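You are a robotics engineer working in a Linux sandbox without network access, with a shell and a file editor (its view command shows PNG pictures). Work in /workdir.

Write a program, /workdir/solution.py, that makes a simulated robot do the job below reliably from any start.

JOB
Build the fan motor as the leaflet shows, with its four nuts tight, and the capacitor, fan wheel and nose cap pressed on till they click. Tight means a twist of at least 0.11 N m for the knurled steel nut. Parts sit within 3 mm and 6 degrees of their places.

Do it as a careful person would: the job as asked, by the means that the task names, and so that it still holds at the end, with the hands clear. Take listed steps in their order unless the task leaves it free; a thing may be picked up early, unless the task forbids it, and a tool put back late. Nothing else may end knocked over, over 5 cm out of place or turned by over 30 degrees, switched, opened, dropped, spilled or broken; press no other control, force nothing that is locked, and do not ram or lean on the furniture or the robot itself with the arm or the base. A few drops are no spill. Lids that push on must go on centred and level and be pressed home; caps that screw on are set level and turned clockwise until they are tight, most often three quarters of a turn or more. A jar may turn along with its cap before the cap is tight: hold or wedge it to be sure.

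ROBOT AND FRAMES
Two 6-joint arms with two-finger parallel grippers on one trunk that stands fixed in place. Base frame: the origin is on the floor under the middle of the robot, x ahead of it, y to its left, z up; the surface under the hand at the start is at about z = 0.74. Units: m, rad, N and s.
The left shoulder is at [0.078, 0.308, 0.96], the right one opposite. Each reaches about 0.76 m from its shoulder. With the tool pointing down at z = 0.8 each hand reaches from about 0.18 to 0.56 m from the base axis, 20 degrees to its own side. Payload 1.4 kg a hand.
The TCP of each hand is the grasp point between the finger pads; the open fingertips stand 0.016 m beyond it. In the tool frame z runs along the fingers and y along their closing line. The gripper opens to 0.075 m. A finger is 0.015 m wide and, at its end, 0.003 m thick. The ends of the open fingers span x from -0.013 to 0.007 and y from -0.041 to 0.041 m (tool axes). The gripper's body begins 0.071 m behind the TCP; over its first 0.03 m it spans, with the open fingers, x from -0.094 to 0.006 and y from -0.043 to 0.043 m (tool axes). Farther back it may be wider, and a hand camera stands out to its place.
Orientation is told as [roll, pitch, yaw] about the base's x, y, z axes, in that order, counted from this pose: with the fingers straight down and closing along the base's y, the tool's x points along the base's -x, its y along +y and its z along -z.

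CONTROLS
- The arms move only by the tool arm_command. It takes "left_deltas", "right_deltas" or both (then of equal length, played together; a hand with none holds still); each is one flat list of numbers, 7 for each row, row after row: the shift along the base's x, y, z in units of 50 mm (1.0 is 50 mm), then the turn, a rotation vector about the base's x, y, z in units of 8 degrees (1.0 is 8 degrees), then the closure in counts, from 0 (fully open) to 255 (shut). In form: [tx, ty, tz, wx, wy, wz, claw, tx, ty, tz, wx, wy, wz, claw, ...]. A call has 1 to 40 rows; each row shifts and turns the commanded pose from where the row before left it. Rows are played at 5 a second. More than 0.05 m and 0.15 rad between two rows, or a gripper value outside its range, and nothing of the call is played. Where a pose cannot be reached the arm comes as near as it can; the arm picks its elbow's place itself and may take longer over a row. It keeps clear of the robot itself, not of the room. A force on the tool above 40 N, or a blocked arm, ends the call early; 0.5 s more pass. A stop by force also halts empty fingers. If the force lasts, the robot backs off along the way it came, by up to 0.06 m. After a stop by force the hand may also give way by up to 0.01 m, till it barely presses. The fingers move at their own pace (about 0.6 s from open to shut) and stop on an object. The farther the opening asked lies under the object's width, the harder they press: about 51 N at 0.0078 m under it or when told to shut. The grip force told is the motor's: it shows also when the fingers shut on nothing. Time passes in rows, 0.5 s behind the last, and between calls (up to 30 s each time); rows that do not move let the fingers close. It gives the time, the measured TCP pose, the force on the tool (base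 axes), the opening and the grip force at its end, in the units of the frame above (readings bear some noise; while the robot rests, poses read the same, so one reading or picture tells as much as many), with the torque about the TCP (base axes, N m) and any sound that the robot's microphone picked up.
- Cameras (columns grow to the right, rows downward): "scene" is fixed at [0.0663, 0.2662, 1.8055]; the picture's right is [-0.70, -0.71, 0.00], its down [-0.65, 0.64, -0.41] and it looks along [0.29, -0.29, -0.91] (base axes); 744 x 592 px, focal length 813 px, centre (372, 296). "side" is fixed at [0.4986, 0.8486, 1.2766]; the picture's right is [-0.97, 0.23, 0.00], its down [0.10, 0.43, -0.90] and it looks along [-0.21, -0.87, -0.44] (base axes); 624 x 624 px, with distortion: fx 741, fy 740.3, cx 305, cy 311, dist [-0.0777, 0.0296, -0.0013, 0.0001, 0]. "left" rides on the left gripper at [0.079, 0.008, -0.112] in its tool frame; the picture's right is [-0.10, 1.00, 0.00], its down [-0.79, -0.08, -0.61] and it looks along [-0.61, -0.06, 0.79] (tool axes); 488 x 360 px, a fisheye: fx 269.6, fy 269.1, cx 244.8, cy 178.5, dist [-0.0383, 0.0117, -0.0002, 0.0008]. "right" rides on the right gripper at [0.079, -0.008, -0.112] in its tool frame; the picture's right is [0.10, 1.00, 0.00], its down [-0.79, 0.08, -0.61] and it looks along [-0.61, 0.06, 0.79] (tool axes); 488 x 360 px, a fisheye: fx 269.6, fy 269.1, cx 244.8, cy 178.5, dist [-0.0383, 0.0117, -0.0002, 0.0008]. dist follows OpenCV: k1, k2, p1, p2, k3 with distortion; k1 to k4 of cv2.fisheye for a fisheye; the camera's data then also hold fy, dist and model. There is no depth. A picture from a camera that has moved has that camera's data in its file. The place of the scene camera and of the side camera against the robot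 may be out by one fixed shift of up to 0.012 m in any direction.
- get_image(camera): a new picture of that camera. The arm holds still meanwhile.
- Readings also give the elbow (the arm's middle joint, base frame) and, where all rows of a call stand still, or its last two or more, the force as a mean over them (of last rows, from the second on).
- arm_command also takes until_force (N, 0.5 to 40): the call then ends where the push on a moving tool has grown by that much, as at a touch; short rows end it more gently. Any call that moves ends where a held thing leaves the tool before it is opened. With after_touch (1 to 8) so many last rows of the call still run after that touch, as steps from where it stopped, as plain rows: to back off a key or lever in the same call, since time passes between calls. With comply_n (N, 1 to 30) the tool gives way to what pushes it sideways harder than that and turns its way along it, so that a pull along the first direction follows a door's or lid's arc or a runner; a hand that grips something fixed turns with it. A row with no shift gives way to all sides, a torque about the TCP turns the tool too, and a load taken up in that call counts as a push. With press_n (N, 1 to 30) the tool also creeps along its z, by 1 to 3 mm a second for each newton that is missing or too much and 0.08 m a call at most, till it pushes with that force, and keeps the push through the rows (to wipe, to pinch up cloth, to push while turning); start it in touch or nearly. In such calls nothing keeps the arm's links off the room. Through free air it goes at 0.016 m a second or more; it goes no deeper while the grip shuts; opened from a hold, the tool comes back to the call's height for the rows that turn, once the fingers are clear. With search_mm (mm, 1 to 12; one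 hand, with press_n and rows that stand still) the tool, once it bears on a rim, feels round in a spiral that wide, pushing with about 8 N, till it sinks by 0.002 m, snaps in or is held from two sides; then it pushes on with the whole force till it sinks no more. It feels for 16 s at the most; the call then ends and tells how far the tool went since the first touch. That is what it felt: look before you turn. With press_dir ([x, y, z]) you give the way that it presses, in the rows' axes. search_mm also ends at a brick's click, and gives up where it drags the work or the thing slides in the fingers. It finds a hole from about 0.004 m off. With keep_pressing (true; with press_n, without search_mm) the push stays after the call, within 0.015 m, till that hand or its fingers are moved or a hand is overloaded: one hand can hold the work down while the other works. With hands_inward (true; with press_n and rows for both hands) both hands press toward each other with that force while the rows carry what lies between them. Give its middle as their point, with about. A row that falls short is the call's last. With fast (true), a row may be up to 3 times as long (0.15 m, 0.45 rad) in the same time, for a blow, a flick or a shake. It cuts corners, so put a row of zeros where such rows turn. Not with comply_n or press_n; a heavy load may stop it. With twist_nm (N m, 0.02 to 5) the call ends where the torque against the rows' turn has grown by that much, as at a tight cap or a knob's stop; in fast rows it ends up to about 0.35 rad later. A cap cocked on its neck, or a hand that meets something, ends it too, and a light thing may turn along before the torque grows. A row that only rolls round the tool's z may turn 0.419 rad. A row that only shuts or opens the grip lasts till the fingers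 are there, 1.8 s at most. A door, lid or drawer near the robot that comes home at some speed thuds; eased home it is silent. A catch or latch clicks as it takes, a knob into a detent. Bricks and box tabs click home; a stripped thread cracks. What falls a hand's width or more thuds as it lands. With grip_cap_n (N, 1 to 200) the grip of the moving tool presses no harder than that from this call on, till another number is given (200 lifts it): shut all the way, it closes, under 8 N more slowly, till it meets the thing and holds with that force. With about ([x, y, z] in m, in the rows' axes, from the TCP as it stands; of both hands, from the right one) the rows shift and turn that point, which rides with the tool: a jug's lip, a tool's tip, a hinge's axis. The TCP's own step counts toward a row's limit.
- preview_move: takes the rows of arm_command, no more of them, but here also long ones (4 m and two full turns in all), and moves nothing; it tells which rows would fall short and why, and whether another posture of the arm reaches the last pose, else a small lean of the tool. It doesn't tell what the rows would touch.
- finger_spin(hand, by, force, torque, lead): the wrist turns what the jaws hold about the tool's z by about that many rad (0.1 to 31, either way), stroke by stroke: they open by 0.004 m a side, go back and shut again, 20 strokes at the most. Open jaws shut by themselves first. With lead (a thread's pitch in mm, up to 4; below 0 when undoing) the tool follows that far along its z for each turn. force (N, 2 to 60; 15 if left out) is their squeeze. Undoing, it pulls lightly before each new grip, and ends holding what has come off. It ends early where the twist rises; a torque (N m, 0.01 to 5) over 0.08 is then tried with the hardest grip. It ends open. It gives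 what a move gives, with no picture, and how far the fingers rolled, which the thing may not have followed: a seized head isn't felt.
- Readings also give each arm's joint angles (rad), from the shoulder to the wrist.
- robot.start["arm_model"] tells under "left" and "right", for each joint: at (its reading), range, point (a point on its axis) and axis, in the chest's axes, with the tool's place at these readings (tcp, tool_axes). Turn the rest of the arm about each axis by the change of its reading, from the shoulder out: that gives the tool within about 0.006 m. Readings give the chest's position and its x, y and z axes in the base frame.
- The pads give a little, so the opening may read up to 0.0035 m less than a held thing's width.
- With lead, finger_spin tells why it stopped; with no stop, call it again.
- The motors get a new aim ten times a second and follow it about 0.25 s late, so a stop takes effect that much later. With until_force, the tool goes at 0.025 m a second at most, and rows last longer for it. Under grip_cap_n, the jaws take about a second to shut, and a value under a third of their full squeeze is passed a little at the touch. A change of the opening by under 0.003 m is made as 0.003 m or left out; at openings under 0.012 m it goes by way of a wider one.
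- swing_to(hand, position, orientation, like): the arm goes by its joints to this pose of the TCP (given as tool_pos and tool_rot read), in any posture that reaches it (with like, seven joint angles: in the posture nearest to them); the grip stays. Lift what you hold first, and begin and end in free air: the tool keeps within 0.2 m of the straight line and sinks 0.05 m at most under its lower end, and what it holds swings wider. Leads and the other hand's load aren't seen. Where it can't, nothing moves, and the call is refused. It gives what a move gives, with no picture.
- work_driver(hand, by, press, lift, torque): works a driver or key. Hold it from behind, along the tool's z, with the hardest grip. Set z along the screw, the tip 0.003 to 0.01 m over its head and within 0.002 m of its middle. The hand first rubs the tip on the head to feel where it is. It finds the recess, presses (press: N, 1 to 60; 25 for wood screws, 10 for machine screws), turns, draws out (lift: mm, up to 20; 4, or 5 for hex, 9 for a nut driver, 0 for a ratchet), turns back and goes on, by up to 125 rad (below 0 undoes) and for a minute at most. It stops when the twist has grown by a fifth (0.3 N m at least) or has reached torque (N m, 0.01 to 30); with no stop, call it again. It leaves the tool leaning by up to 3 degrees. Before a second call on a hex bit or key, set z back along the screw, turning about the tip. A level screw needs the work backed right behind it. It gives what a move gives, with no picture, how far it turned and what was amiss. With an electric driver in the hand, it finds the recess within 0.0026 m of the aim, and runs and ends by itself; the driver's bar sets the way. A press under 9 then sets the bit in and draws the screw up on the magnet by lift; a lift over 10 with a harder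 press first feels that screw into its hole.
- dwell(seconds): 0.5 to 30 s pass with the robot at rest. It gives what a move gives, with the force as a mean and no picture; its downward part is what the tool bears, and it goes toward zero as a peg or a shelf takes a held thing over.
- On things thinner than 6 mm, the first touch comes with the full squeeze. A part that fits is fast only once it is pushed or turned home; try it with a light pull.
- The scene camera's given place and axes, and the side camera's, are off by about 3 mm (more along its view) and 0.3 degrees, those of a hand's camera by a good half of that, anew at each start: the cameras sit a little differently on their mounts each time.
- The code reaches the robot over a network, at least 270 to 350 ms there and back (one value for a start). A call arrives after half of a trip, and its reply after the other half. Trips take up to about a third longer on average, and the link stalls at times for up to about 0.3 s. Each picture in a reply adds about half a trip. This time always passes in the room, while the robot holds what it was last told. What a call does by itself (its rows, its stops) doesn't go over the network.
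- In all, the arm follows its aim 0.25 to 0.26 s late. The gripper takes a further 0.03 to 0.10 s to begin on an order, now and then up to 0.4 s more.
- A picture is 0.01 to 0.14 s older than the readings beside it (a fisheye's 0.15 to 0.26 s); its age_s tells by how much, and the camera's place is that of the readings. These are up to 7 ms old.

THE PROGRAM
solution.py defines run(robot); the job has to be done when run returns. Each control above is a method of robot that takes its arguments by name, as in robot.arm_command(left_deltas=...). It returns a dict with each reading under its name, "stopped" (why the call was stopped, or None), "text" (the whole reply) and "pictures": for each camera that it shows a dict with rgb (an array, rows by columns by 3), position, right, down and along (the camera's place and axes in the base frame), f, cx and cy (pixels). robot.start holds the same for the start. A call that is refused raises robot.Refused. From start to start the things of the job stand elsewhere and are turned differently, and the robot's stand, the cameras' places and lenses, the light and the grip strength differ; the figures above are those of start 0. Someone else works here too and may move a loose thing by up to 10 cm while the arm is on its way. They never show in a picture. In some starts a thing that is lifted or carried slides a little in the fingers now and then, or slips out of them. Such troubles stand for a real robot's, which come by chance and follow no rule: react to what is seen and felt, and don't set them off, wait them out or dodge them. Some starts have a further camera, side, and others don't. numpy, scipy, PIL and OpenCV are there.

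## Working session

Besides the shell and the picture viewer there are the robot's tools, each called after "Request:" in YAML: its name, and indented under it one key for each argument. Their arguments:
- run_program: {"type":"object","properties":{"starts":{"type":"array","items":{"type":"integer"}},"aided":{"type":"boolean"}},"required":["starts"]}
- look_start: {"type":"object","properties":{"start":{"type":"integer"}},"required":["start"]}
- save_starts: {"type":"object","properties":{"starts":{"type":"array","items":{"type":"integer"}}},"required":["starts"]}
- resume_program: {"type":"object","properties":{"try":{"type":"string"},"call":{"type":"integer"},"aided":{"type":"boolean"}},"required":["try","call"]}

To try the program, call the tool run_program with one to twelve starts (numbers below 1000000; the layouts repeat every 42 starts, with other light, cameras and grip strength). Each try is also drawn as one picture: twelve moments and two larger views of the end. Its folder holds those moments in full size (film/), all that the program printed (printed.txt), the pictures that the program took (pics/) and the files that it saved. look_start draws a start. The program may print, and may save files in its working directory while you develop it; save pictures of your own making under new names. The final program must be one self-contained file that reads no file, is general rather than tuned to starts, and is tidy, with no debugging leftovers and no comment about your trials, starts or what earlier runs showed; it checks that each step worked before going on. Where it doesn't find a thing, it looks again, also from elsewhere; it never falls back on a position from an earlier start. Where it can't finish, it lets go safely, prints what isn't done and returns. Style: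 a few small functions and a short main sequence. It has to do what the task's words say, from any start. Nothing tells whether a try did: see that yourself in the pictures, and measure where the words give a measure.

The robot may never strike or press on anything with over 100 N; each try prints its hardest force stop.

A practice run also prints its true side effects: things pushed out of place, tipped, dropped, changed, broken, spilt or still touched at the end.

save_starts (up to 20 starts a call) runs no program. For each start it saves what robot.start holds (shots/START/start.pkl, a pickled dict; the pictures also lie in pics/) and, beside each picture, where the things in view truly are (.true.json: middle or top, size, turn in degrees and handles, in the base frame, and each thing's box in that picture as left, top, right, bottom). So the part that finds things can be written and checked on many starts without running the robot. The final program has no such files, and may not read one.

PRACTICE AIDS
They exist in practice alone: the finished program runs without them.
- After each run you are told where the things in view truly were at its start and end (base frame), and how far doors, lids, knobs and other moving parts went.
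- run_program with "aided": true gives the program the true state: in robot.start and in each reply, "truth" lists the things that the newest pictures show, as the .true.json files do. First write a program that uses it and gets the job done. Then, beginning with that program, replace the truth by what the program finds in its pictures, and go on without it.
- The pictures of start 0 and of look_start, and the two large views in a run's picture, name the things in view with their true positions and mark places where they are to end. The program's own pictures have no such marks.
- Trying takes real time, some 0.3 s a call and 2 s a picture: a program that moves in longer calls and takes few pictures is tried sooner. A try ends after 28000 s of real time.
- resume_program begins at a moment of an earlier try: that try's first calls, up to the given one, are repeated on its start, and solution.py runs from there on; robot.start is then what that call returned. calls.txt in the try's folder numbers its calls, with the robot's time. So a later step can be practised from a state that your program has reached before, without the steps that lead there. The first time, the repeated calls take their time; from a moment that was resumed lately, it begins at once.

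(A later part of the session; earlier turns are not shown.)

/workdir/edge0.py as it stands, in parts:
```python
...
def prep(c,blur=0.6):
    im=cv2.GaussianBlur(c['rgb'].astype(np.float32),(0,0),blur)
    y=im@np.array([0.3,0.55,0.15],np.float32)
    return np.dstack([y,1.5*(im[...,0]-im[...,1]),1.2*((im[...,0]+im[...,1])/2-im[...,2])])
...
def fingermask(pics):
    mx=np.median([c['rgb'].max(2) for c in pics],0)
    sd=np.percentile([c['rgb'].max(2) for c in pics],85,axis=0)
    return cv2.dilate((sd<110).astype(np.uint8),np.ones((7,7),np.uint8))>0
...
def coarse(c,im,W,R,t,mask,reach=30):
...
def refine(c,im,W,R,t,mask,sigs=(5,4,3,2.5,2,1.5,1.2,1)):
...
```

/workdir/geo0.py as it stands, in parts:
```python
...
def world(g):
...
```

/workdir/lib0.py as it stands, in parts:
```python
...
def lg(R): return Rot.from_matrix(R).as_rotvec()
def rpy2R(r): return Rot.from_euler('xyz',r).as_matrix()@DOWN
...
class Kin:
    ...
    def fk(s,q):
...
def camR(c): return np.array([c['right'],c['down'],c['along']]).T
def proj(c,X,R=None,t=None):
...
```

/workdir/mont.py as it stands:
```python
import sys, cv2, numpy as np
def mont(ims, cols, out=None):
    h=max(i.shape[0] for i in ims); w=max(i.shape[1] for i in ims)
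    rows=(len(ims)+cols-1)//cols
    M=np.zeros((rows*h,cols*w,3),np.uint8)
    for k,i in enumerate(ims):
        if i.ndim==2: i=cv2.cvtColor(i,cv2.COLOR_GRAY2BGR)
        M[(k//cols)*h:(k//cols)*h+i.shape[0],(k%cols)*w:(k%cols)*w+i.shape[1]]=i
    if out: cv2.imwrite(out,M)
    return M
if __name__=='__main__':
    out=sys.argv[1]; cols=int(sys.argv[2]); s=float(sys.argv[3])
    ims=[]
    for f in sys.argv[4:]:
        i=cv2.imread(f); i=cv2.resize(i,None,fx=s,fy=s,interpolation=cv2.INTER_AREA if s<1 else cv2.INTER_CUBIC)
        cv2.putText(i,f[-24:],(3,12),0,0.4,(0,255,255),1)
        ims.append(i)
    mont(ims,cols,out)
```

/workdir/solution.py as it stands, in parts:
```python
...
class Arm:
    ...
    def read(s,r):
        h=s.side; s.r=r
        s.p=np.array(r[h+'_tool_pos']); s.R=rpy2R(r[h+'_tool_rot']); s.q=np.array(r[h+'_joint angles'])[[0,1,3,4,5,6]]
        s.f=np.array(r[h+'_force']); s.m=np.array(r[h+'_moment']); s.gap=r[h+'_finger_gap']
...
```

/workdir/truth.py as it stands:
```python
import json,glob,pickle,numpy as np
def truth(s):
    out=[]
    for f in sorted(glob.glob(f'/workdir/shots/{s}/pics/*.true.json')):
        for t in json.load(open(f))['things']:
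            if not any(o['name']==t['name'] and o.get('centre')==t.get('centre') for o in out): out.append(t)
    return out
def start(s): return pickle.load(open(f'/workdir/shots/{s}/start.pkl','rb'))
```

```bash
cd /workdir; head -12 runs/007_start0/printed.txt | cut -c1-130; cat > t1.py <<'E'
from geo0 import *
from mont import mont
P=pickle.load(open('runs/007_start0/pics.pkl','rb')); P0=pickle.load(open('runs/006_start0/pics.pkl','rb')); g,pose=pickle.load(open('ba0.pkl','rb'))
B=np.array([0.439,-0.01,0.751]); W=world(g); m=fingermask([p[1] for p in P0 if p[6]=='right'])
from truth import start
k=Kin(start(0),'right')
c=P[0][1]; R,t=coarse(c,prep(c),W,camR(c),c['position']-B,m); ref=None
for p in P[:13]:
    c=p[1]; R,t,q,n=refine(c,prep(c),W,R,t,m)
    E=R@camR(c).T; tcp=t+B+E@(p[3]-c['position']); e=np.r_[tcp-p[3],lg(E)]
    ref=e if ref is None else ref
    print(p[0],'q %.2f'%q,np.round((e-ref)[:3]*1000,2),np.round(np.degrees((e-ref)[3:]),2),'joint',np.round(np.degrees(np.linalg.solve(k.fk(p[2])[2],e-ref)),2))
ims=[cv2.resize(p[1]['rgb'][::-1,::-1,::-1],None,fx=1.33,fy=1.33,interpolation=cv2.INTER_CUBIC) for p in P if p[0] in ('grip0','grip45','grip90','claw200','claw255','claw150')]
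mont(ims,3,'v/a.png')
E
python3 t1.py
```

```text
0 1 [-0.001  0.001 -0.001  0.    -0.004  0.001] dp [ 0.   0.8 -0. ] dr [0.27 0.05 0.03] f [1.1 1.6 0.9] m [-0.02 -0.01 -0.04]
0 -1 [-0.002  0.001  0.     0.    -0.004  0.001] dp [-0.1  0.  -0.3] dr [ 0.2   0.07 -0.11] f [2.5 1.1 0.6] m [ 0.    0.   -0.01]
1 1 [-0.001  0.006 -0.001  0.    -0.002  0.001] dp [-0.2 -0.1 -2.4] dr [-0.06  0.32 -0.04] f [ 0.9  1.  -2.1] m [0.   0.   0.02]
1 -1 [ 0.001 -0.001  0.    -0.004  0.002  0.001] dp [-0.3  0.9 -0.1] dr [ 0.05 -0.08  0.02] f [-4.3 -3.3 -0.2] m [ 0.    0.   -0.0
2 1 [-0.002  0.001 -0.003  0.003 -0.002  0.001] dp [ 0.1 -0.6 -0. ] dr [ 0.02  0.17 -0.16] f [-3.2 -2.9 -0.6] m [ 0.01 -0.03  0.  
2 -1 [ 0.001 -0.001 -0.001 -0.002  0.002  0.001] dp [0.4 0.6 0.6] dr [ 0.11 -0.18  0.02] f [2.5 2.1 0.5] m [ 0.03 -0.02  0.02]
3 1 [-0.002  0.001 -0.001  0.007  0.     0.001] dp [-0.6 -1.2 -0.5] dr [-0.15  0.26 -0.21] f [1.4 1.3 0.8] m [-0.01  0.06  0.03]
3 -1 [-0.001  0.001  0.004 -0.009  0.     0.001] dp [ 0.6  0.6 -0.7] dr [ 0.22 -0.18 -0.04] f [ 2.5  1.3 -0.8] m [0.01 0.01 0.02]
4 1 [-0.001 -0.001  0.007 -0.004  0.005  0.001] dp [-0.7 -1.6 -1.5] dr [-0.26 -0.06 -0.21] f [3.9 2.1 0.9] m [-0.03  0.01  0.04]
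4 -1 [-0.001 -0.001  0.    -0.002 -0.004  0.001] dp [-0.2  0.7  0.2] dr [ 0.18 -0.    0.1 ] f [-2.2 -2.4 -0.8] m [ 0.06 -0.03 -0.0
5 1 [-0.002 -0.001  0.004 -0.004 -0.004  0.006] dp [-0.5 -0.2 -1. ] dr [ 0.22  0.15 -0.26] f [3.2 3.  0.4] m [-0.02  0.01 -0.07]
5 -1 [-0.001  0.001 -0.005  0.005  0.    -0.006] dp [0.1 0.2 0.6] dr [-0.1  -0.04  0.38] f [-3.2 -2.5  0.5] m [ 0.   -0.04  0.02]
0 q 0.57 [0. 0. 0.] [0. 0. 0.] joint [ 0.  0. -0.  0. -0.  0.]
j0+1 q 0.65 [ 0.39 -0.18 -3.49] [ 0.83 -0.82  0.96] joint [-0.18 -0.62  2.13 -2.72 -0.61 -0.97]
j0-1 q 0.66 [ 1.67 -2.29 -3.68] [ 0.97 -0.87  0.8 ] joint [-0.53 -0.77  2.44 -3.02 -0.76 -1.11]
j1+1 q 0.66 [ 1.19 -2.03 -4.15] [ 0.91 -0.76  0.85] joint [-0.47 -0.69  2.39 -2.94 -0.77 -1.1 ]
j1-1 q 0.45 [ 5.84  0.06 -3.27] [0.43 2.4  0.59] joint [-1.25  2.43 -3.5   2.63 -2.44 -0.9 ]
j2+1 q 0.48 [ 5.48  0.39 -3.17] [0.41 2.51 0.58] joint [-1.2   2.5  -3.66  2.83 -2.45 -0.84]
j2-1 q 0.47 [ 5.97 -0.72 -3.85] [0.49 2.43 0.55] joint [-1.36  2.38 -3.28  2.44 -2.53 -0.94]
j3+1 q 0.46 [ 5.16  0.66 -3.04] [0.41 2.42 0.6 ] joint [-1.12  2.42 -3.54  2.72 -2.37 -0.82]
j3-1 q 0.47 [ 5.59 -0.06 -3.69] [0.38 2.45 0.5 ] joint [-1.23  2.46 -3.47  2.65 -2.38 -0.8 ]
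j4+1 q 0.47 [ 5.28 -0.29 -3.62] [0.32 2.32 0.48] joint [-1.18  2.33 -3.26  2.5  -2.22 -0.8 ]
j4-1 q 0.46 [ 5.71 -0.45 -3.77] [0.44 2.42 0.54] joint [-1.29  2.4  -3.34  2.51 -2.44 -0.89]
j5+1 q 0.47 [ 5.2   0.29 -3.61] [0.38 2.45 0.56] joint [-1.16  2.45 -3.46  2.65 -2.37 -0.8 ]
j5-1 q 0.47 [ 6.18 -0.38 -3.52] [0.4  2.49 0.55] joint [-1.33  2.53 -3.63  2.75 -2.48 -0.93]
```

View /workdir/v/a.png

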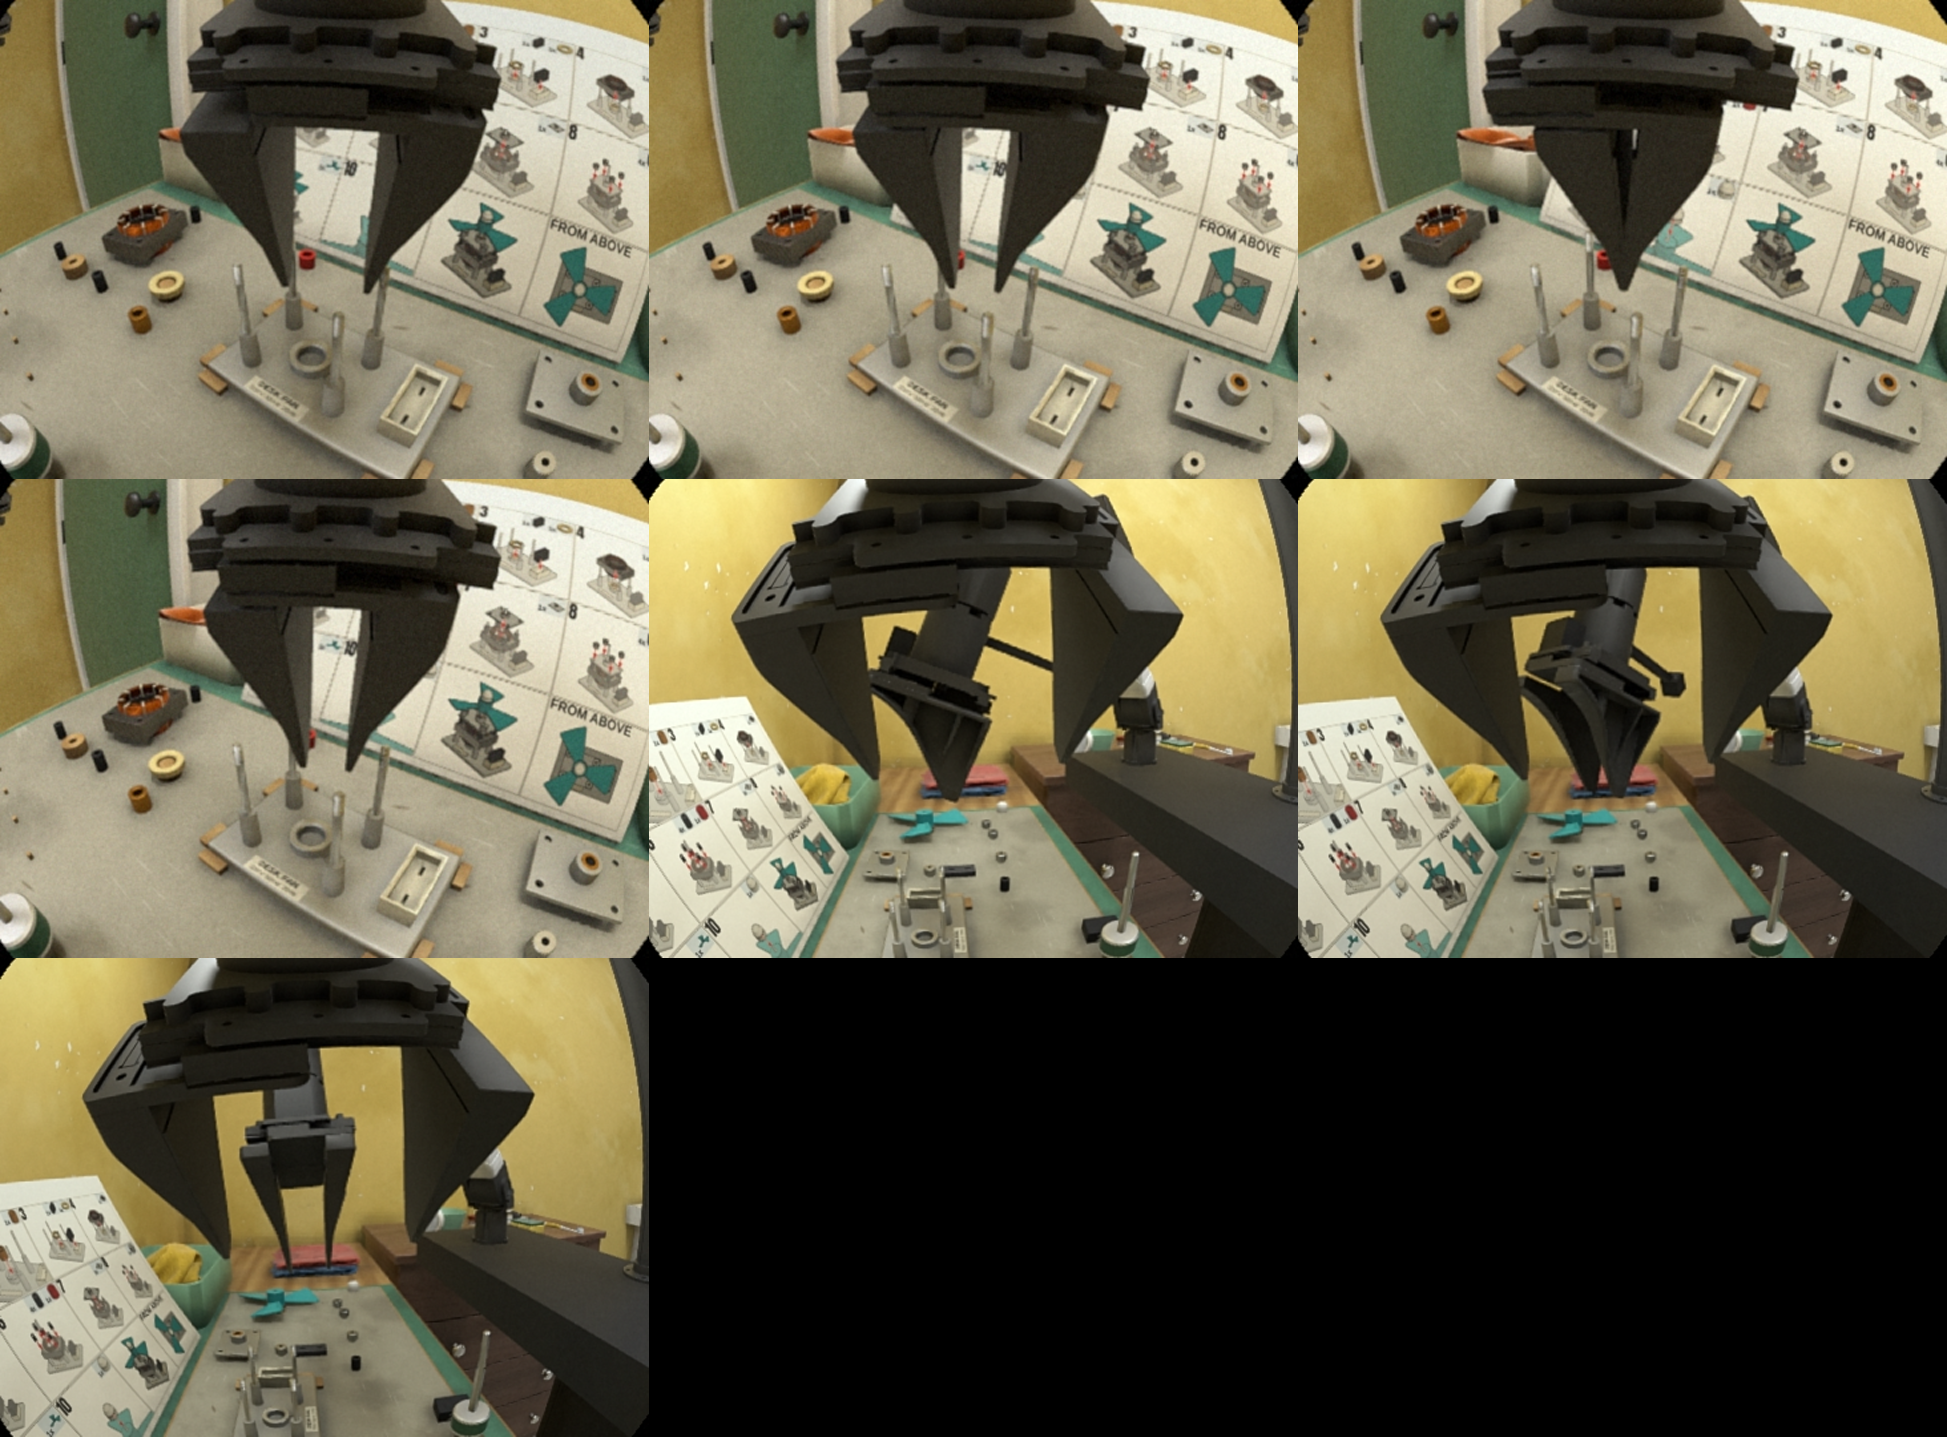

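```bash
cd /workdir; python3 -c "
from lib0 import *
from truth import *
for s in range(5):
    st=start(s)
    for h in ('left','right'):
        m=st['arm_model'][h]; R=Rot.from_matrix(np.array(m['tool_axes']).T).as_matrix(); p=np.array(m['tcp'])+[0,0,0.96]
        c=st['pictures'][h]; print(s,h,np.round(1000*R.T@(c['position']-p),2), np.round(np.degrees(lg(R.T@camR(c))),2), np.round((st[h+'_tool_pos']-p)*1000,1), np.round(np.array(st[h+'_joint angles'])-m['at'],4))
for h in ('left','right'):
    T=[];Q=[];Z=[]
    for s in range(60):
        st=start(s); m=st['arm_model'][h]; R=Rot.from_matrix(np.array(m['tool_axes']).T).as_matrix(); p=np.array(m['tcp'])+[0,0,0.96]; c=st['pictures'][h]
        T.append(R.T@(c['position']-p)); Q.append(lg(R.T@camR(c)))
        k=Kin(st,h); k.pt-=np.array(st['chest position'])-[0,0,0.96]; k.tcp=p; f=k.fk(np.array([0,0,np.pi/2,0,np.pi/2,0])); Z.append(np.r_[f[0],lg(f[1]),f[3].ravel(),f[2][3:].T.ravel()])
    print(h,np.round(np.mean(T,0),5),np.round(np.std(T,0),5),np.round(np.mean(Q,0),4),np.round(np.std(Q,0),4)); print(np.round(np.mean(Z,0),4).reshape(-1,3).tolist(),np.std(Z,0).max())
print([ (s,start(s)['left_joint angles'],start(s)['right_joint angles']) for s in (6,36)])
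print(np.round([min(start(s)[h+'_tool_pos'][i] for s in range(60)) for h in ('left','right') for i in range(3)],3),np.round([max(start(s)[h+'_tool_pos'][i] for s in range(60)) for h in ('left','right') for i in range(3)],3))
"
```

```text
0 left [  79.47    7.85 -111.84] [-28.49 -31.51  91.78] [0.  0.1 0. ] [-0.0007  0.0011  0.     -0.0001 -0.0007 -0.0005  0.0005]
0 right [  78.11   -8.16 -113.45] [-30.6  -27.87  81.11] [ 0.1 -0.1  0.1] [0.0002 0.0001 0.     0.0003 0.0011 0.0001 0.0001]
1 left [  79.07    7.29 -111.82] [-28.5  -31.39  91.78] [0.  0.1 0. ] [-0.0002 -0.      0.     -0.0008 -0.0002  0.0002 -0.0003]
1 right [  78.68   -7.05 -113.37] [-30.62 -27.73  81.13] [ 0.  -0.1  0.1] [-0.0003 -0.0009  0.      0.0008  0.      0.0003  0.    ]
2 left [  79.14    7.4  -111.99] [-28.33 -31.42  91.75] [ 0.  -0.1  0. ] [-0.0006  0.0006  0.     -0.0005 -0.0002 -0.001  -0.0007]
2 right [  78.69   -6.99 -113.4 ] [-30.46 -27.76  81.09] [ 0.1  0.  -0.1] [ 0.0008 -0.0006  0.     -0.0004  0.0002  0.0013  0.001 ]
3 left [  79.73    7.82 -111.69] [-28.52 -31.38  91.67] [0.  0.  0.2] [ 0.0005  0.0006  0.     -0.0002  0.0005  0.001   0.0006]
3 right [  78.11   -7.74 -113.29] [-30.63 -27.73  81.  ] [0.1 0.2 0. ] [ 0.0007  0.0005  0.      0.0004 -0.0003  0.0003 -0.    ]
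4 left [  78.68    7.66 -112.05] [-28.43 -31.54  91.69] [ 0.  -0.2  0.1] [-0.0002 -0.0003  0.      0.0006 -0.0005 -0.0004  0.0001]
4 right [  79.49   -7.56 -113.13] [-30.52 -27.88  81.  ] [ 0.  -0.2  0. ] [ 0.0006  0.0006  0.     -0.0007  0.0001  0.0002 -0.0004]
left [ 0.07901  0.00779 -0.1119 ] [0.00029 0.00029 0.00018] [-0.4963 -0.5475  1.6016] [0.0009 0.0009 0.0009]
[[0.5653, 0.3, 1.24], [0.0, 1.5708, -0.0], [0.06, 0.3, 0.9191], [0.08, 0.3, 0.96], [0.08, 0.3, 1.224], [0.325, 0.3, 1.284], [0.399, 0.3, 1.3235], [0.4343, 0.3, 1.284], [0.0, 0.0, -1.0], [0.0, 1.0, 0.0], [0.0, 1.0, 0.0], [0.0, 1.0, 0.0], [0.0, 0.0, 1.0], [-1.0, 0.0, 0.0]] 0.00010715992377701804
right [ 0.07897 -0.00773 -0.11336] [0.00052 0.00059 0.00019] [-0.5333 -0.4839  1.4154] [0.0008 0.0009 0.001 ]
[[0.5653, -0.3, 1.24], [0.0, 1.5708, -0.0], [0.06, -0.3, 0.9191], [0.08, -0.3, 0.96], [0.08, -0.3, 1.224], [0.325, -0.3, 1.284], [0.399, -0.3, 1.3235], [0.4343, -0.3, 1.284], [0.0, 0.0, 1.0], [0.0, 1.0, 0.0], [0.0, 1.0, -0.0], [0.0, 1.0, -0.0], [0.0, -0.0, -1.0], [1.0, -0.0, 0.0]] 0.00010307298722087474
[(6, [0.806, 0.374, 0.0, 1.417, 1.347, 1.574, 0.801], [0.229, 0.161, 0.0, 1.689, 1.29, 1.564, 0.225]), (36, [-0.23, 0.117, 0.0, 1.752, 1.278, 1.578, -0.225], [-0.949, 0.035, 0.0, 1.717, 1.382, 1.578, -0.946])]
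[ 0.254 -0.025  0.966  0.179 -0.53   0.97 ] [ 0.32   0.437  1.015  0.358 -0.134  1.024]
```

```bash
cd /workdir; python3 -c "
from lib0 import *
from truth import *
from mont import mont
def orth(c,p,R,ax,val,res=0.0004):
    a=np.arange(-0.12,0.11,res) if ax==1 else np.arange(-0.08,0.08,res); z=np.arange(-0.17,0.04,res); A,Z=np.meshgrid(a,z)
    X=np.c_[A.ravel(),np.full(A.size,val),Z.ravel()] if ax==1 else np.c_[np.full(A.size,val),A.ravel(),Z.ravel()]
    uv=proj(c,X@R.T+p).astype(np.float32).reshape(*A.shape,2)
    im=cv2.remap(c['rgb'],uv[...,0],uv[...,1],cv2.INTER_CUBIC)[...,::-1]; im=(255*(im/255.)**0.55).astype(np.uint8).copy()
    for v in np.arange(-0.2,0.2,0.01):
        for w in np.arange(-0.2,0.2,0.01): cv2.circle(im,(int((v-a[0])/res),int((w-z[0])/res)),2 if abs(v)+abs(w)<1e-6 else 0,(0,0,255),-1)
    return im
st=start(4); ims=[orth(st['pictures']['scene'],np.array(st['left_tool_pos']),rpy2R(st['left_tool_rot']),1,0.04)]
P=pickle.load(open('runs/007_start0/pics.pkl','rb')); D={p[0]:p for p in P}
ims.append(orth(D['grip0'][1],D['gripR0'][3],D['gripR0'][4],1,0.017))
ims.append(orth(D['grip90'][1],D['gripR90'][3],D['gripR90'][4],0,-0.01))
mont(ims,3,'v/a.png')
"
```

```text
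(no output)
```

View /workdir/v/a.png

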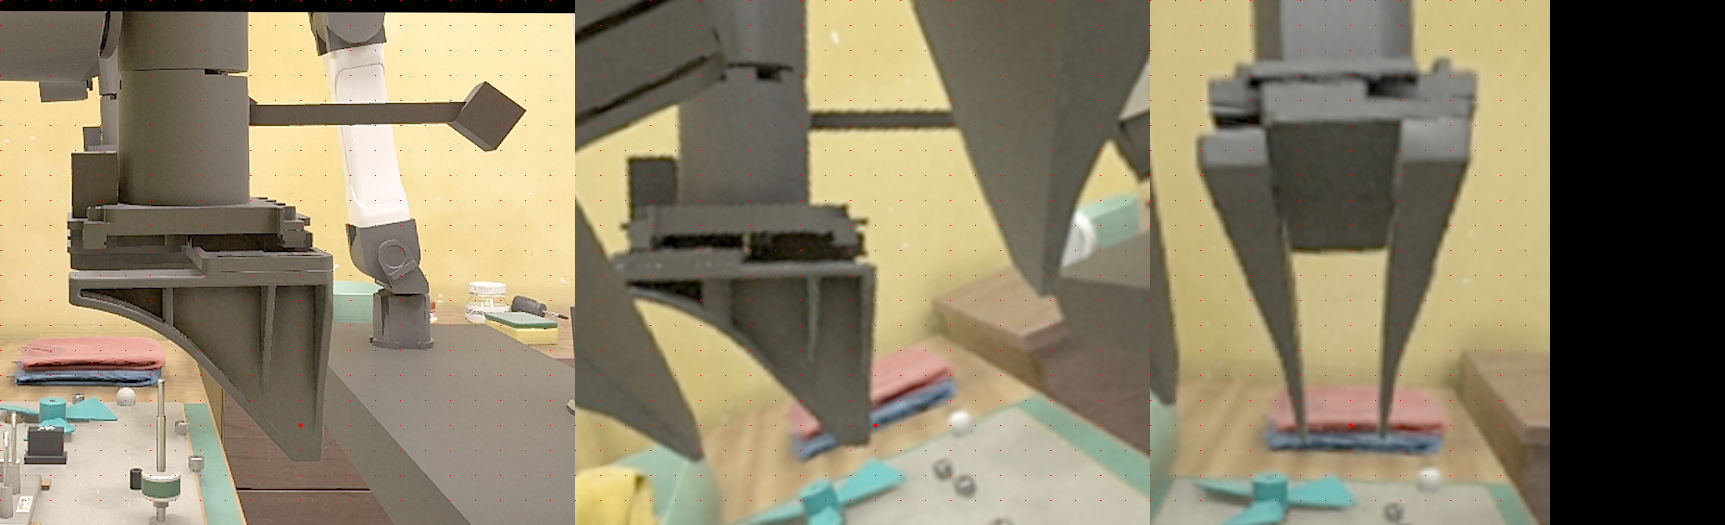

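```bash
cd /workdir; python3 -c "
from lib0 import *
from mont import mont
P=pickle.load(open('runs/007_start0/pics.pkl','rb')); D={p[0]:p for p in P}
def orth(c,p,R,val,res=0.0002):
    a=np.arange(-0.07,0.07,res); z=np.arange(-0.08,0.025,res); A,Z=np.meshgrid(a,z)
    X=np.c_[np.full(A.size,val),A.ravel(),Z.ravel()]
    uv=proj(c,X@R.T+p).astype(np.float32).reshape(*A.shape,2)
    im=cv2.remap(c['rgb'],uv[...,0],uv[...,1],cv2.INTER_CUBIC)[...,::-1]; g=im.max(2)
    for zz in np.arange(0.016,-0.066,-0.006):
        row=g[int((zz-z[0])/res)]<85; e=np.where(row[1:]!=row[:-1])[0]; print('%.0f'%(zz*1000),np.round(a[e]*1000,1)[:8])
    im=(255*(im/255.)**0.5).astype(np.uint8).copy()
    for v in np.arange(-0.2,0.2,0.01):
        for w in np.arange(-0.2,0.2,0.01): cv2.circle(im,(int((v-a[0])/res),int((w-z[0])/res)),3 if abs(v)+abs(w)<1e-6 else 1,(0,0,255),-1)
    return im
mont([orth(*[D[n][i] for i in (1,3,4)],0.007) for n in ('gripR0',)]+[orth(*[D[n][i] for i in (1,3,4)],0.007) for n in ('grip0',)],2,'v/a.png')
"
```

```text
16 []
10 [-19.8 -18.4]
4 [-26.  -17.4  11.4  15.4]
-2 [-49.2 -48.2 -21.8 -17.4  10.4  16.6]
-8 [-60.4 -59.8 -50.8 -50.4 -22.8 -17.4 -14.8  -9.6]
-14 [-68.8 -24.  -17.8 -14.8 -14.  -11.   -9.6   9. ]
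-20 [-26.  -18.2 -15.  -13.4   8.4  20.6]
-26 [-28.4 -18.2   7.4  23.   25.8  26.8]
-32 [-31.2 -18.8   7.2  25.8]
-38 [-33.6 -19.    6.8  28.2]
-44 [-36.4 -18.4 -16.  -15.8   6.4  30.8]
-50 [-39.2 -17.4 -15.8 -15.6   6.   33.4]
-56 [-39.8 -16.8 -16.6 -15.4   5.6  35.8]
-62 [-40.  -15.4   5.2  36. ]
16 [-56.  -55.8 -48.  -47.  -37.4   1.   16.   38.8]
10 [-66.6 -50.8 -50.2 -42.4 -35.2 -16.8 -15.4  -0.8]
4 [-61.6 -43.  -33.4  -2.2  17.8  35.6  44.2]
-2 [-63.4 -44.  -31.6  -3.6  18.4  34.8  45.2]
-8 [-56.6 -45.  -30.6  -4.8  19.4  33.8  46.4]
-14 [-53.8 -47.2 -29.4  -6.2  20.6  33.   48.6]
-20 [-50.8 -49.6 -28.   -3.8  22.   32.   51. ]
-26 [-67.4 -65.2 -52.6 -27.   -6.2  24.4  31.   53.4]
-32 [-55.  -25.8  -5.   27.4  30.6  56. ]
-38 [-57.2 -24.8  -0.2  58.4]
-44 [-59.6 -23.8 -20.2 -14.4  -1.8  60.8]
-50 [-62.4 -22.8  -9.8  23.2  28.4  62.6]
-56 [-63.4 -21.6  -4.8  12.8  14.8  20.2  27.8  62.8]
-62 [-43.  -20.6  -6.4  10.4  27.   62.8]
```

View /workdir/v/a.png

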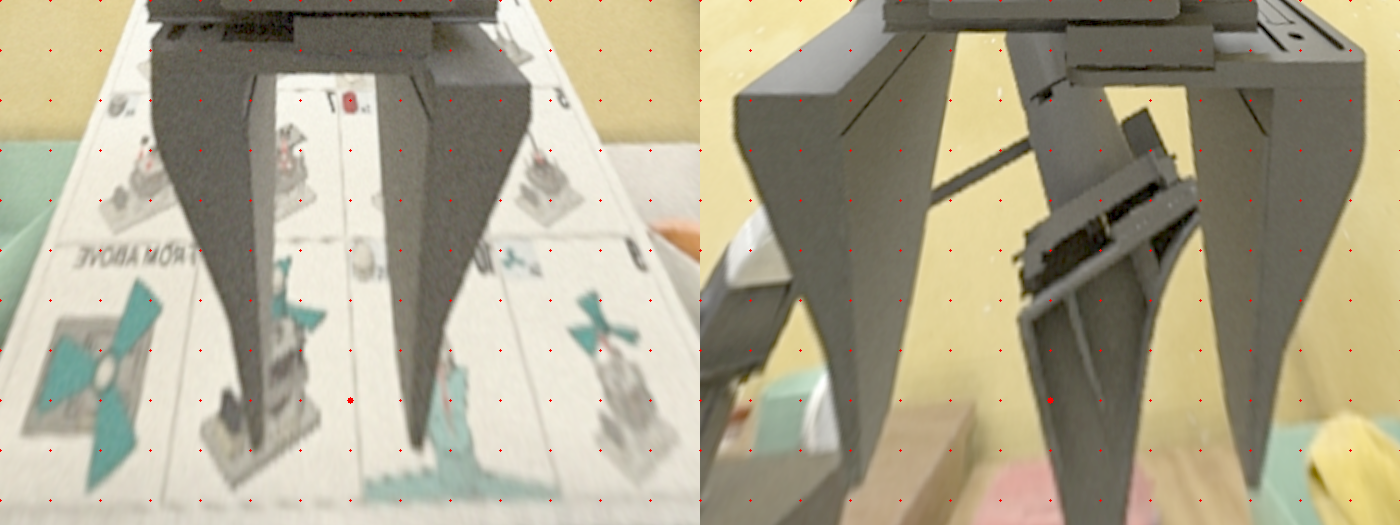

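```bash
cd /workdir
mkdir -p src; cat > src/a_head.py <<'E'
"""Builds the fan motor of the leaflet with two arms, guided by their hand cameras.

All places are in the bench frame: its origin lies on the mat under the motor's shaft, x points
away from the robot, y to its left, z up. Sizes of parts are written in mm, all else is in m and rad.
"""
import itertools

import cv2
import numpy as np
from scipy.spatial import ConvexHull
from scipy.spatial.transform import Rotation

MM, DEG = 1e-3, np.pi / 180
X, Y, Z = np.eye(3)
RANDOM = np.random.default_rng(0)


class Trouble(Exception):
    """A step did not work."""


# ---------------------------------------------------------------- poses

def frame(shift=(0, 0, 0), turn=(0, 0, 0)):
    """The 4 x 4 pose with this shift and this rotation vector."""
    pose = np.eye(4)
    pose[:3, :3], pose[:3, 3] = cv2.Rodrigues(np.array(turn, float))[0], shift
    return pose


inv = np.linalg.inv


def carry(pose, points):
    return np.asarray(points) @ pose[:3, :3].T + pose[:3, 3]


def rotvec(pose):
    return Rotation.from_matrix(pose[:3, :3]).as_rotvec()


def twist(step, centre):
    """The motion that turns by step[3:] about a centre and shifts by step[:3]."""
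    return frame(centre + step[:3], step[3:]) @ frame(-centre)


def gap_between(goal, pose):
    """The shift and the turn that take pose to goal."""
    return np.r_[goal[:3, 3] - pose[:3, 3], rotvec(goal @ inv(pose))]


def skew(v):
    return np.cross(np.eye(3), v)


def unit(v):
    return v / (np.linalg.norm(v, axis=-1, keepdims=True) + 1e-12)


def size(v):
    return float(np.linalg.norm(v))


def spread(across, up, tilt, spin):
    """The covariance of a pose, from its doubts in mm and degrees."""
    return np.diag(np.square([across * MM, across * MM, up * MM, tilt * DEG, tilt * DEG, spin * DEG]))


E
cat > src/b_shape.py <<'E'
# ---------------------------------------------------------------- shapes

class Solid:
    """A convex body with sample points along its edges.

    key is the way in which its colour differs from what surrounds it, so that only its outline is
    sought; with PLAIN any edge counts, with UNSEEN none.
    """

    def __init__(self, corners, key):
        self.corners, self.key = np.array(corners, float) * MM, key
        hull = ConvexHull(self.corners)
        self.planes = hull.equations[np.unique(hull.equations.round(5), axis=0, return_index=True)[1]]
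        self.centre = self.corners.mean(0)
        self.radius = np.linalg.norm(self.corners - self.centre, axis=1).max()
        rows = []
        for face, (corner, others) in enumerate(zip(hull.simplices, hull.neighbors)):
            for k, other in enumerate(others):
                normals = hull.equations[[face, other], :3]
                if face < other and normals[0] @ normals[1] < 0.9999:
                    a, b = self.corners[np.delete(corner, k)]
                    count = int(np.ceil(size(b - a) / (1.5 * MM if size(b - a) < 0.2 else 4 * MM)))
                    along = (np.arange(count)[:, None] + 0.5) / count
                    rows.append(np.c_[a + along * (b - a), np.tile(np.r_[(b - a) / count, normals.ravel()], (count, 1))])
        self.edges = np.vstack(rows).reshape(-1, 4, 3)  # point, step along the edge, normals of both faces

    def hides(self, eye, points):
        """Which of the points lie behind or in this body, seen from the eye."""
        rays = points - eye
        reach = np.clip(rays @ (self.centre - eye) / (rays * rays).sum(1), 0, 1)
        near = np.linalg.norm(eye + reach[:, None] * rays - self.centre, axis=1) < self.radius
        slope = rays[near] @ self.planes[:, :3].T + 1e-12
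        meet = -(self.planes[:, :3] @ eye + self.planes[:, 3] + 0.03 * MM) / slope
        enter = np.where(slope < 0, meet, 0).max(1, initial=0)
        near[near] = enter < np.where(slope > 0, meet, 1).min(1, initial=1)
        return near

    def distance(self, points):
        return (points @ self.planes[:, :3].T + self.planes[:, 3]).max(1)


def box(xs, ys, zs, key):
    return Solid(list(itertools.product(xs, ys, zs)), key)


def lathe(profile, key, at=(0, 0)):
    """A round body about an upright axis, from its (radius, height) pairs."""
    angles = np.arange(28) * 2 * np.pi / 28
    return Solid([(at[0] + r * np.cos(a), at[1] + r * np.sin(a), z) for r, z in profile for a in angles], key)


def rod(radius, low, high, key, at=(0, 0)):
    return lathe([(radius, low), (radius, high)], key, at)


def disc(radius, height, key, at=(0, 0)):
    """The mouth of a hole."""
    return rod(radius, height - 0.02, height + 0.02, key, at)


def hidden(bodies, eye, points):
    """Which points are hidden by the bodies, each a list of solids with its pose."""
    out = np.zeros(len(points), bool)
    for solids, pose in bodies:
        back = inv(pose)
        own_eye, own = carry(back, eye), carry(back, points)
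        for solid in solids:
            out |= solid.hides(own_eye, own)
    return out


E
cat > src/c_vision.py <<'E'
# ---------------------------------------------------------------- pictures

class View:
    """A hand camera's picture, with the camera's pose and the fingers that stand in it."""

    def __init__(self, picture, pose, fingers):
        self.lens, self.pose, self.fingers = picture, pose, fingers
        self.rgb = cv2.GaussianBlur(picture["rgb"].astype(np.float32), (0, 0), 0.6)
        self.balance()

    def balance(self):
        """Scales the colours so that the mat is a grey of 150."""
        points = np.mgrid[-0.18:0.1:0.01, -0.39:0.37:0.01, 0:1].reshape(3, -1).T
        points = points[self.shows(points)]
        points = points[~hidden(self.bodies(), self.eye, points)]
        if len(points) > 20:
            self.rgb *= (150 / np.median(self.colours(self.project(points)), axis=0)).astype(np.float32)

    @property
    def eye(self):
        return self.pose[:3, 3]

    def bodies(self):
        return [(solids, self.pose @ pose) for solids, pose in self.fingers]

    def project(self, points):
        own, lens = (points - self.eye) @ self.pose[:3, :3], self.lens
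        off = np.hypot(own[..., 0], own[..., 1]) + 1e-12
        angle = np.minimum(np.arctan2(off, own[..., 2]), 1.5)
        bent = angle * np.polyval(np.r_[lens["dist"][::-1], 1], angle ** 2)
        return own[..., :2] * (bent / off)[..., None] * [lens["f"], lens["fy"]] + [lens["cx"], lens["cy"]]

    def rays(self, pixels):
        lens = self.lens
        flat = (np.asarray(pixels, float) - [lens["cx"], lens["cy"]]) / [lens["f"], lens["fy"]]
        bent = angle = np.linalg.norm(flat, axis=-1, keepdims=True)
        for _ in range(5):
            angle = bent / np.polyval(np.r_[lens["dist"][::-1], 1], angle ** 2)
        return np.concatenate([unit(flat) * np.sin(angle), np.cos(angle)], -1) @ self.pose[:3, :3].T

    def shows(self, points):
        middle = np.array(self.rgb.shape[1::-1]) / 2
        off = self.project(points) - middle
        return (np.abs(off) < middle - 4).all(-1) & (np.linalg.norm(off, axis=-1) < 1.09 * middle[0])

    def colours(self, pixels):
        grid = pixels.astype(np.float32).reshape(len(pixels), -1, 2)
        found = cv2.remap(self.rgb, grid, None, cv2.INTER_LINEAR, borderMode=cv2.BORDER_REPLICATE)
        return found.reshape(*pixels.shape[:-1], 3)

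    def outline(self, solids, pose, others):
        """Points some 3 pixels apart on a body's visible edges, with their normals and keys."""
        solids_seen = [s for s in solids if s.key is not UNSEEN]
        edges = np.vstack([s.edges for s in solids_seen]) @ pose[:3, :3].T
        keys = np.vstack([np.tile(s.key, (len(s.edges), 1)) for s in solids_seen])
        points = edges[:, 0] + pose[:3, 3]
        facing = np.einsum("nkj,nj->nk", edges[:, 2:], self.eye - points) > 0
        crease = facing.all(1) & ((edges[:, 2] * edges[:, 3]).sum(1) < 0.6) & ~keys.any(1)
        keep = np.flatnonzero(((facing[:, 0] != facing[:, 1]) | crease) & self.shows(points))
        along = self.project(points[keep] + edges[keep, 1]) - self.project(points[keep])
        spaced = np.diff(np.cumsum(np.linalg.norm(along, axis=1)) // 3, prepend=0) > 0
        keep, along = keep[spaced], along[spaced]
        seen = ~hidden([(solids, pose)] + others + self.bodies(), self.eye, points[keep])
        keep, normals = keep[seen], unit(along[seen]) @ [[0, 1], [-1, 0]]
        outward = self.project(points[keep] + MM * (edges[keep, 2] + edges[keep, 3])) - self.project(points[keep])
        return points[keep], normals * np.where((normals * outward).sum(1) < 0, -1, 1)[:, None], keys[keep]

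    def edges_near(self, points, normals, keys, reach):
        """The strongest colour steps along each normal: their offsets in pixels and their weights."""
        steps = np.arange(-reach - 1.5, reach + 1.6, 0.5)
        lines = self.project(points)[:, None] + steps[:, None] * normals[:, None]
        sideways = (normals @ [[0, 1], [-1, 0]])[:, None]
        colour = sum(self.colours(lines + k * sideways) for k in (-1.2, 0, 1.2)) / 3
        change = colour[:, :-4] - colour[:, 4:]
        light = change.mean(2, keepdims=True)
        plain = np.sqrt(light[..., 0] ** 2 + 4 * ((change - light) ** 2).sum(2))
        strength = np.where(keys.any(1)[:, None], np.einsum("nsj,nj->ns", change, keys), plain)
        left, mid, right = strength[:, :-2], strength[:, 1:-1], strength[:, 2:]
        weight = np.where((mid >= left) & (mid > right) & (mid > 0), mid ** 2 / (mid ** 2 + 15 ** 2), 0)
        offset = steps[3:-3] + np.clip(0.25 * (left - right) / np.minimum(left - 2 * mid + right, -1e-6), -0.25, 0.25)
        best = np.argsort(-weight, axis=1)[:, :4]
        return np.take_along_axis(offset, best, 1), np.take_along_axis(weight, best, 1)


def best_step(slopes, offsets, weights, tries):
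    """The step, in units of its doubt, that puts most model points on edges; with its information."""
    steps = RANDOM.normal(size=(tries, 6)) * (np.arange(tries) > 0)[:, None]
    widest = np.clip(0.5 * np.median(np.linalg.norm(slopes, axis=1)), 1.0, 5.0)
    trust = min(0.4, 4 / np.sqrt(len(slopes)))
    squares = (slopes[:, :, None] * slopes[:, None]).reshape(-1, 36)
    for k, width in enumerate(np.r_[np.geomspace(widest, 0.7, 7), 0.6, 0.6, 0.6]):
        miss = (offsets - (steps @ slopes.T)[..., None]).astype(np.float32)
        match = weights * np.exp(-0.5 * (miss / np.float32(width)) ** 2)
        total = match.sum(2) + 0.3
        score = trust * np.log(total / 0.3).sum(1) - 0.5 * (steps ** 2).sum(1)
        keep = np.argsort(-score)[:max(1, 32 - 3 * k)]
        steps, miss, match, total = steps[keep], miss[keep], match[keep], total[keep]
        info = ((1 - 0.3 / total) @ squares).reshape(-1, 6, 6) * trust / width ** 2
        pull = ((match * miss).sum(2) / total) @ slopes * trust / width ** 2 - steps
        steps = steps + np.linalg.solve(info + np.eye(6), pull[..., None])[..., 0]
    return steps[0], info[0], total[0] - 0.3


class Fit:
    """A body's pose as its edges show it, sought near a guess with this covariance about a centre.

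    quality is the share of its visible outline that lies on edges, count the number of outline
    points, info the inverse covariance that the pictures alone give.
    """

    def __init__(self, views, solids, guess, doubt, others=(), centre=None, tries=300):
        centre = guess[:3, 3] if centre is None else centre
        root = np.linalg.cholesky(doubt)
        self.pose, self.step, self.info, self.quality, self.count = guess, np.zeros(6), np.zeros((6, 6)), 0.0, 0
        for first in (True, False, False):
            rows = [self.measure(view, solids, list(others), centre, root, first) for view in views]
            rows = [row for row in rows if row]
            if not rows:
                return
            slopes, offsets, weights = (np.vstack(column) for column in zip(*rows))
            shrink = 1 if first else min(1, 1 / np.median(np.linalg.norm(slopes, axis=1)))
            step, info, match = best_step(slopes * shrink, offsets, weights, tries if first else 1,
                                          np.linalg.solve(root, self.step), shrink)
            self.step = self.step + root @ step * shrink
            self.pose = twist(self.step, centre) @ guess
            self.info = inv(root).T @ info @ inv(root) / shrink ** 2
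            self.quality, self.count = float(np.minimum(match, 1).mean()), len(match)

    def measure(self, view, solids, others, centre, root, wide):
        points, normals, keys = view.outline(solids, self.pose, others)
        if len(points) < 4:
            return None
        pixels = view.project(points)
        slope = np.stack([((view.project(points + 1e-5 * a) - pixels) * normals).sum(1) / 1e-5 for a in np.eye(3)], 1)
        slopes = np.c_[slope, np.cross(points - centre - self.step[:3], slope)] @ root
        reach = np.clip(2.5 * np.percentile(np.linalg.norm(slopes, axis=1), 80) + 2, 3, 45) if wide else 3
        return (slopes, *view.edges_near(points, normals, keys, round(reach)))


E
python3 - <<'E'
s=open('/workdir/src/c_vision.py').read()
old=s[s.index('def best_step'):s.index('class Fit')]
new='''def best_step(slopes, offsets, weights, start, tries):
    """The step, in units of its doubt, that puts most outline points on edges; with its information."""
    steps = start + RANDOM.normal(size=(tries, 6)) * (np.arange(tries) > 0)[:, None]
    offsets = offsets + (slopes @ start)[:, None]
    widest = np.clip(0.5 * np.median(np.linalg.norm(slopes, axis=1)), 1.0, 5.0) if tries > 1 else 1.0
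    trust = min(0.4, 4 / np.sqrt(len(slopes)))
    squares = (slopes[:, :, None] * slopes[:, None]).reshape(-1, 36)
    for k, width in enumerate(np.r_[np.geomspace(widest, 0.7, 7), 0.6, 0.6, 0.6]):
        miss = (offsets - (steps @ slopes.T)[..., None]).astype(np.float32)
        match = weights * np.exp(-0.5 * (miss / np.float32(width)) ** 2)
        total = match.sum(2) + 0.3
        score = trust * np.log(total / 0.3).sum(1) - 0.5 * (steps ** 2).sum(1)
        keep = np.argsort(-score)[:32 - 3 * k]
        steps, miss, match, total = steps[keep], miss[keep], match[keep], total[keep]
        info = ((1 - 0.3 / total) @ squares).reshape(-1, 6, 6) * trust / width ** 2
        pull = ((match * miss).sum(2) / total) @ slopes * trust / width ** 2 - steps
        steps = steps + np.linalg.solve(info + np.eye(6), pull[..., None])[..., 0]
    return steps[0], info[0], total[0] - 0.3


'''
s=s.replace(old,new)
old=s[s.index("            shrink = 1 if"):s.index("            self.quality, self.count = float")]
new='''            step, info, match = best_step(slopes, offsets, weights, inv(root) @ self.step, tries if first else 1)
            self.step, self.info = root @ step, inv(root).T @ info @ inv(root)
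            self.pose = twist(self.step, centre) @ guess
'''
s=s.replace(old,new)
open('/workdir/src/c_vision.py','w').write(s)
s=open('/workdir/src/b_shape.py').read()
s=s.replace('class Solid:','''PLAIN, UNSEEN = (0, 0, 0), None
DARK, LIGHT = (-0.33, -0.33, -0.33), (0.33, 0.33, 0.33)
WOOD, NOT_GREEN, RED, TEAL = (1, 0, -1), (1, -1, 0), (1, -0.5, -0.5), (-1, 0.5, 0.5)


class Solid:''',1)
open('/workdir/src/b_shape.py','w').write(s)
E
cat > dev.py <<'E'
import glob, pickle, sys, time
from mont import mont
for f in sorted(glob.glob('/workdir/src/*.py')): exec(compile(open(f).read(),f,'exec'),globals())
def campose(c):
    T=np.eye(4); T[:3,:3]=Rotation.from_matrix(np.array([c['right'],c['down'],c['along']]).T).as_matrix(); T[:3,3]=c['position']; return T
def draw(view,bodies,s=2,crop=None,others=[],flip=True):
    im=cv2.resize(np.ascontiguousarray(view.lens['rgb'][...,::-1]),None,fx=s,fy=s,interpolation=cv2.INTER_CUBIC)
    for n,(solids,pose) in enumerate(bodies):
        P,N,K=view.outline(solids,pose,others)
        for p in view.project(P): cv2.circle(im,(int(((p[0]+.5)*s-.5)*16),int(((p[1]+.5)*s-.5)*16)),12,[(255,0,255),(0,255,0),(255,255,0),(0,0,255)][n%4],-1,cv2.LINE_AA,4)
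    if crop is not None:
        (u,v),w,h=view.project(np.array(crop[0])),crop[1],crop[2]
        u=int(np.clip(u,w,488-w)); v=int(np.clip(v,h,360-h)); im=im[int((v-h)*s):int((v+h)*s),int((u-w)*s):int((u+w)*s)]
    return np.ascontiguousarray(im[::-1,::-1]) if flip else im
E
cat > t2.py <<'E'
from dev import *
from truth import start
# mean finger silhouettes over the saved starts, in the tool frame
for h,t,r in (('left',(0.0790,0.0078,-0.1119),(-0.4963,-0.5475,1.6016)),('right',(0.0790,-0.0077,-0.1134),(-0.5333,-0.4839,1.4154))):
    ims=np.array([start(s)['pictures'][h]['rgb'].max(2) for s in range(60)]); m=(ims<85).mean(0).astype(np.float32)
    v=View(start(0)['pictures'][h],frame(t,r),[])
    from scipy.ndimage import map_coordinates
    def prof(P): uv=v.project(P); return map_coordinates(m,[uv[:,1],uv[:,0]],order=1)
    print(h)
    for z in (0.016,0.014,0.012,0.008,0,-0.01,-0.02,-0.03,-0.04,-0.05,-0.056):
        y=np.arange(-0.07,0.07,0.0001); p=prof(np.c_[0*y+0.007,y,0*y+z])>0.55; e=y[np.where(p[1:]!=p[:-1])[0]]
        o=[]
        for sg in (-1,1):
            x=np.arange(-0.12,0.0,0.0001); p=prof(np.c_[x,0*x+sg*0.0376,0*x+z])>0.55; o.append(np.round(1000*x[np.where(p[1:]!=p[:-1])[0]][-1:],1))
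        print(z,np.round(e*1000,1)[:8],o)
    cv2.imwrite('v/m_%s.png'%h,(m*255).astype(np.uint8))
mont([cv2.imread('v/m_left.png'),cv2.imread('v/m_right.png')],2,'v/a.png')
E
python3 t2.py
```

```text
left
0.016 [] [array([], dtype=float64), array([-7.1])]
0.014 [37.3 39.1] [array([], dtype=float64), array([-9.7])]
0.012 [-40.4 -37.7  36.5  40. ] [array([-3.7]), array([-11.])]
0.008 [-41.1 -35.9  35.3  41. ] [array([-7.3]), array([-17.])]
0 [-42.5 -33.   33.3  42.4] [array([-14.5]), array([-20.9])]
-0.01 [-44.2 -30.5  31.9  44.1] [array([-21.2]), array([-26.9])]
-0.02 [-48.4 -28.4  30.5  47.8] [array([-28.9]), array([-32.2])]
-0.03 [-52.3 -26.4  29.3  51.9] [array([-35.2]), array([-37.1])]
-0.04 [-56.4 -24.6  28.3  56.1] [array([-41.8]), array([], dtype=float64)]
-0.05 [-60.5 -22.6  27.3  60. ] [array([-60.8]), array([], dtype=float64)]
-0.056 [-61.9 -21.6  26.7  60. ] [array([-47.3]), array([], dtype=float64)]
right
0.016 [] [array([-114.7]), array([], dtype=float64)]
0.014 [] [array([-111.8]), array([], dtype=float64)]
0.012 [] [array([-108.9]), array([-5.2])]
0.008 [-40.6 -37.3  35.6  39.8] [array([-102.9]), array([-9.4])]
0 [-42.  -35.7  32.8  41.3] [array([-9.]), array([-17.4])]
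-0.01 [-43.8 -33.7  30.2  43. ] [array([-16.9]), array([-23.3])]
-0.02 [-47.2 -32.3  28.   46.3] [array([-24.7]), array([-29.8])]
-0.03 [-51.5 -30.8  25.9  50.6] [array([-30.]), array([-36.9])]
-0.04 [-55.6 -29.7  24.2  54.7] [array([], dtype=float64), array([-43.4])]
-0.05 [-59.7 -28.3  22.5  59. ] [array([], dtype=float64), array([-62.8])]
-0.056 [-60.1 -27.8  21.3  61.1] [array([], dtype=float64), array([-50.6])]
```

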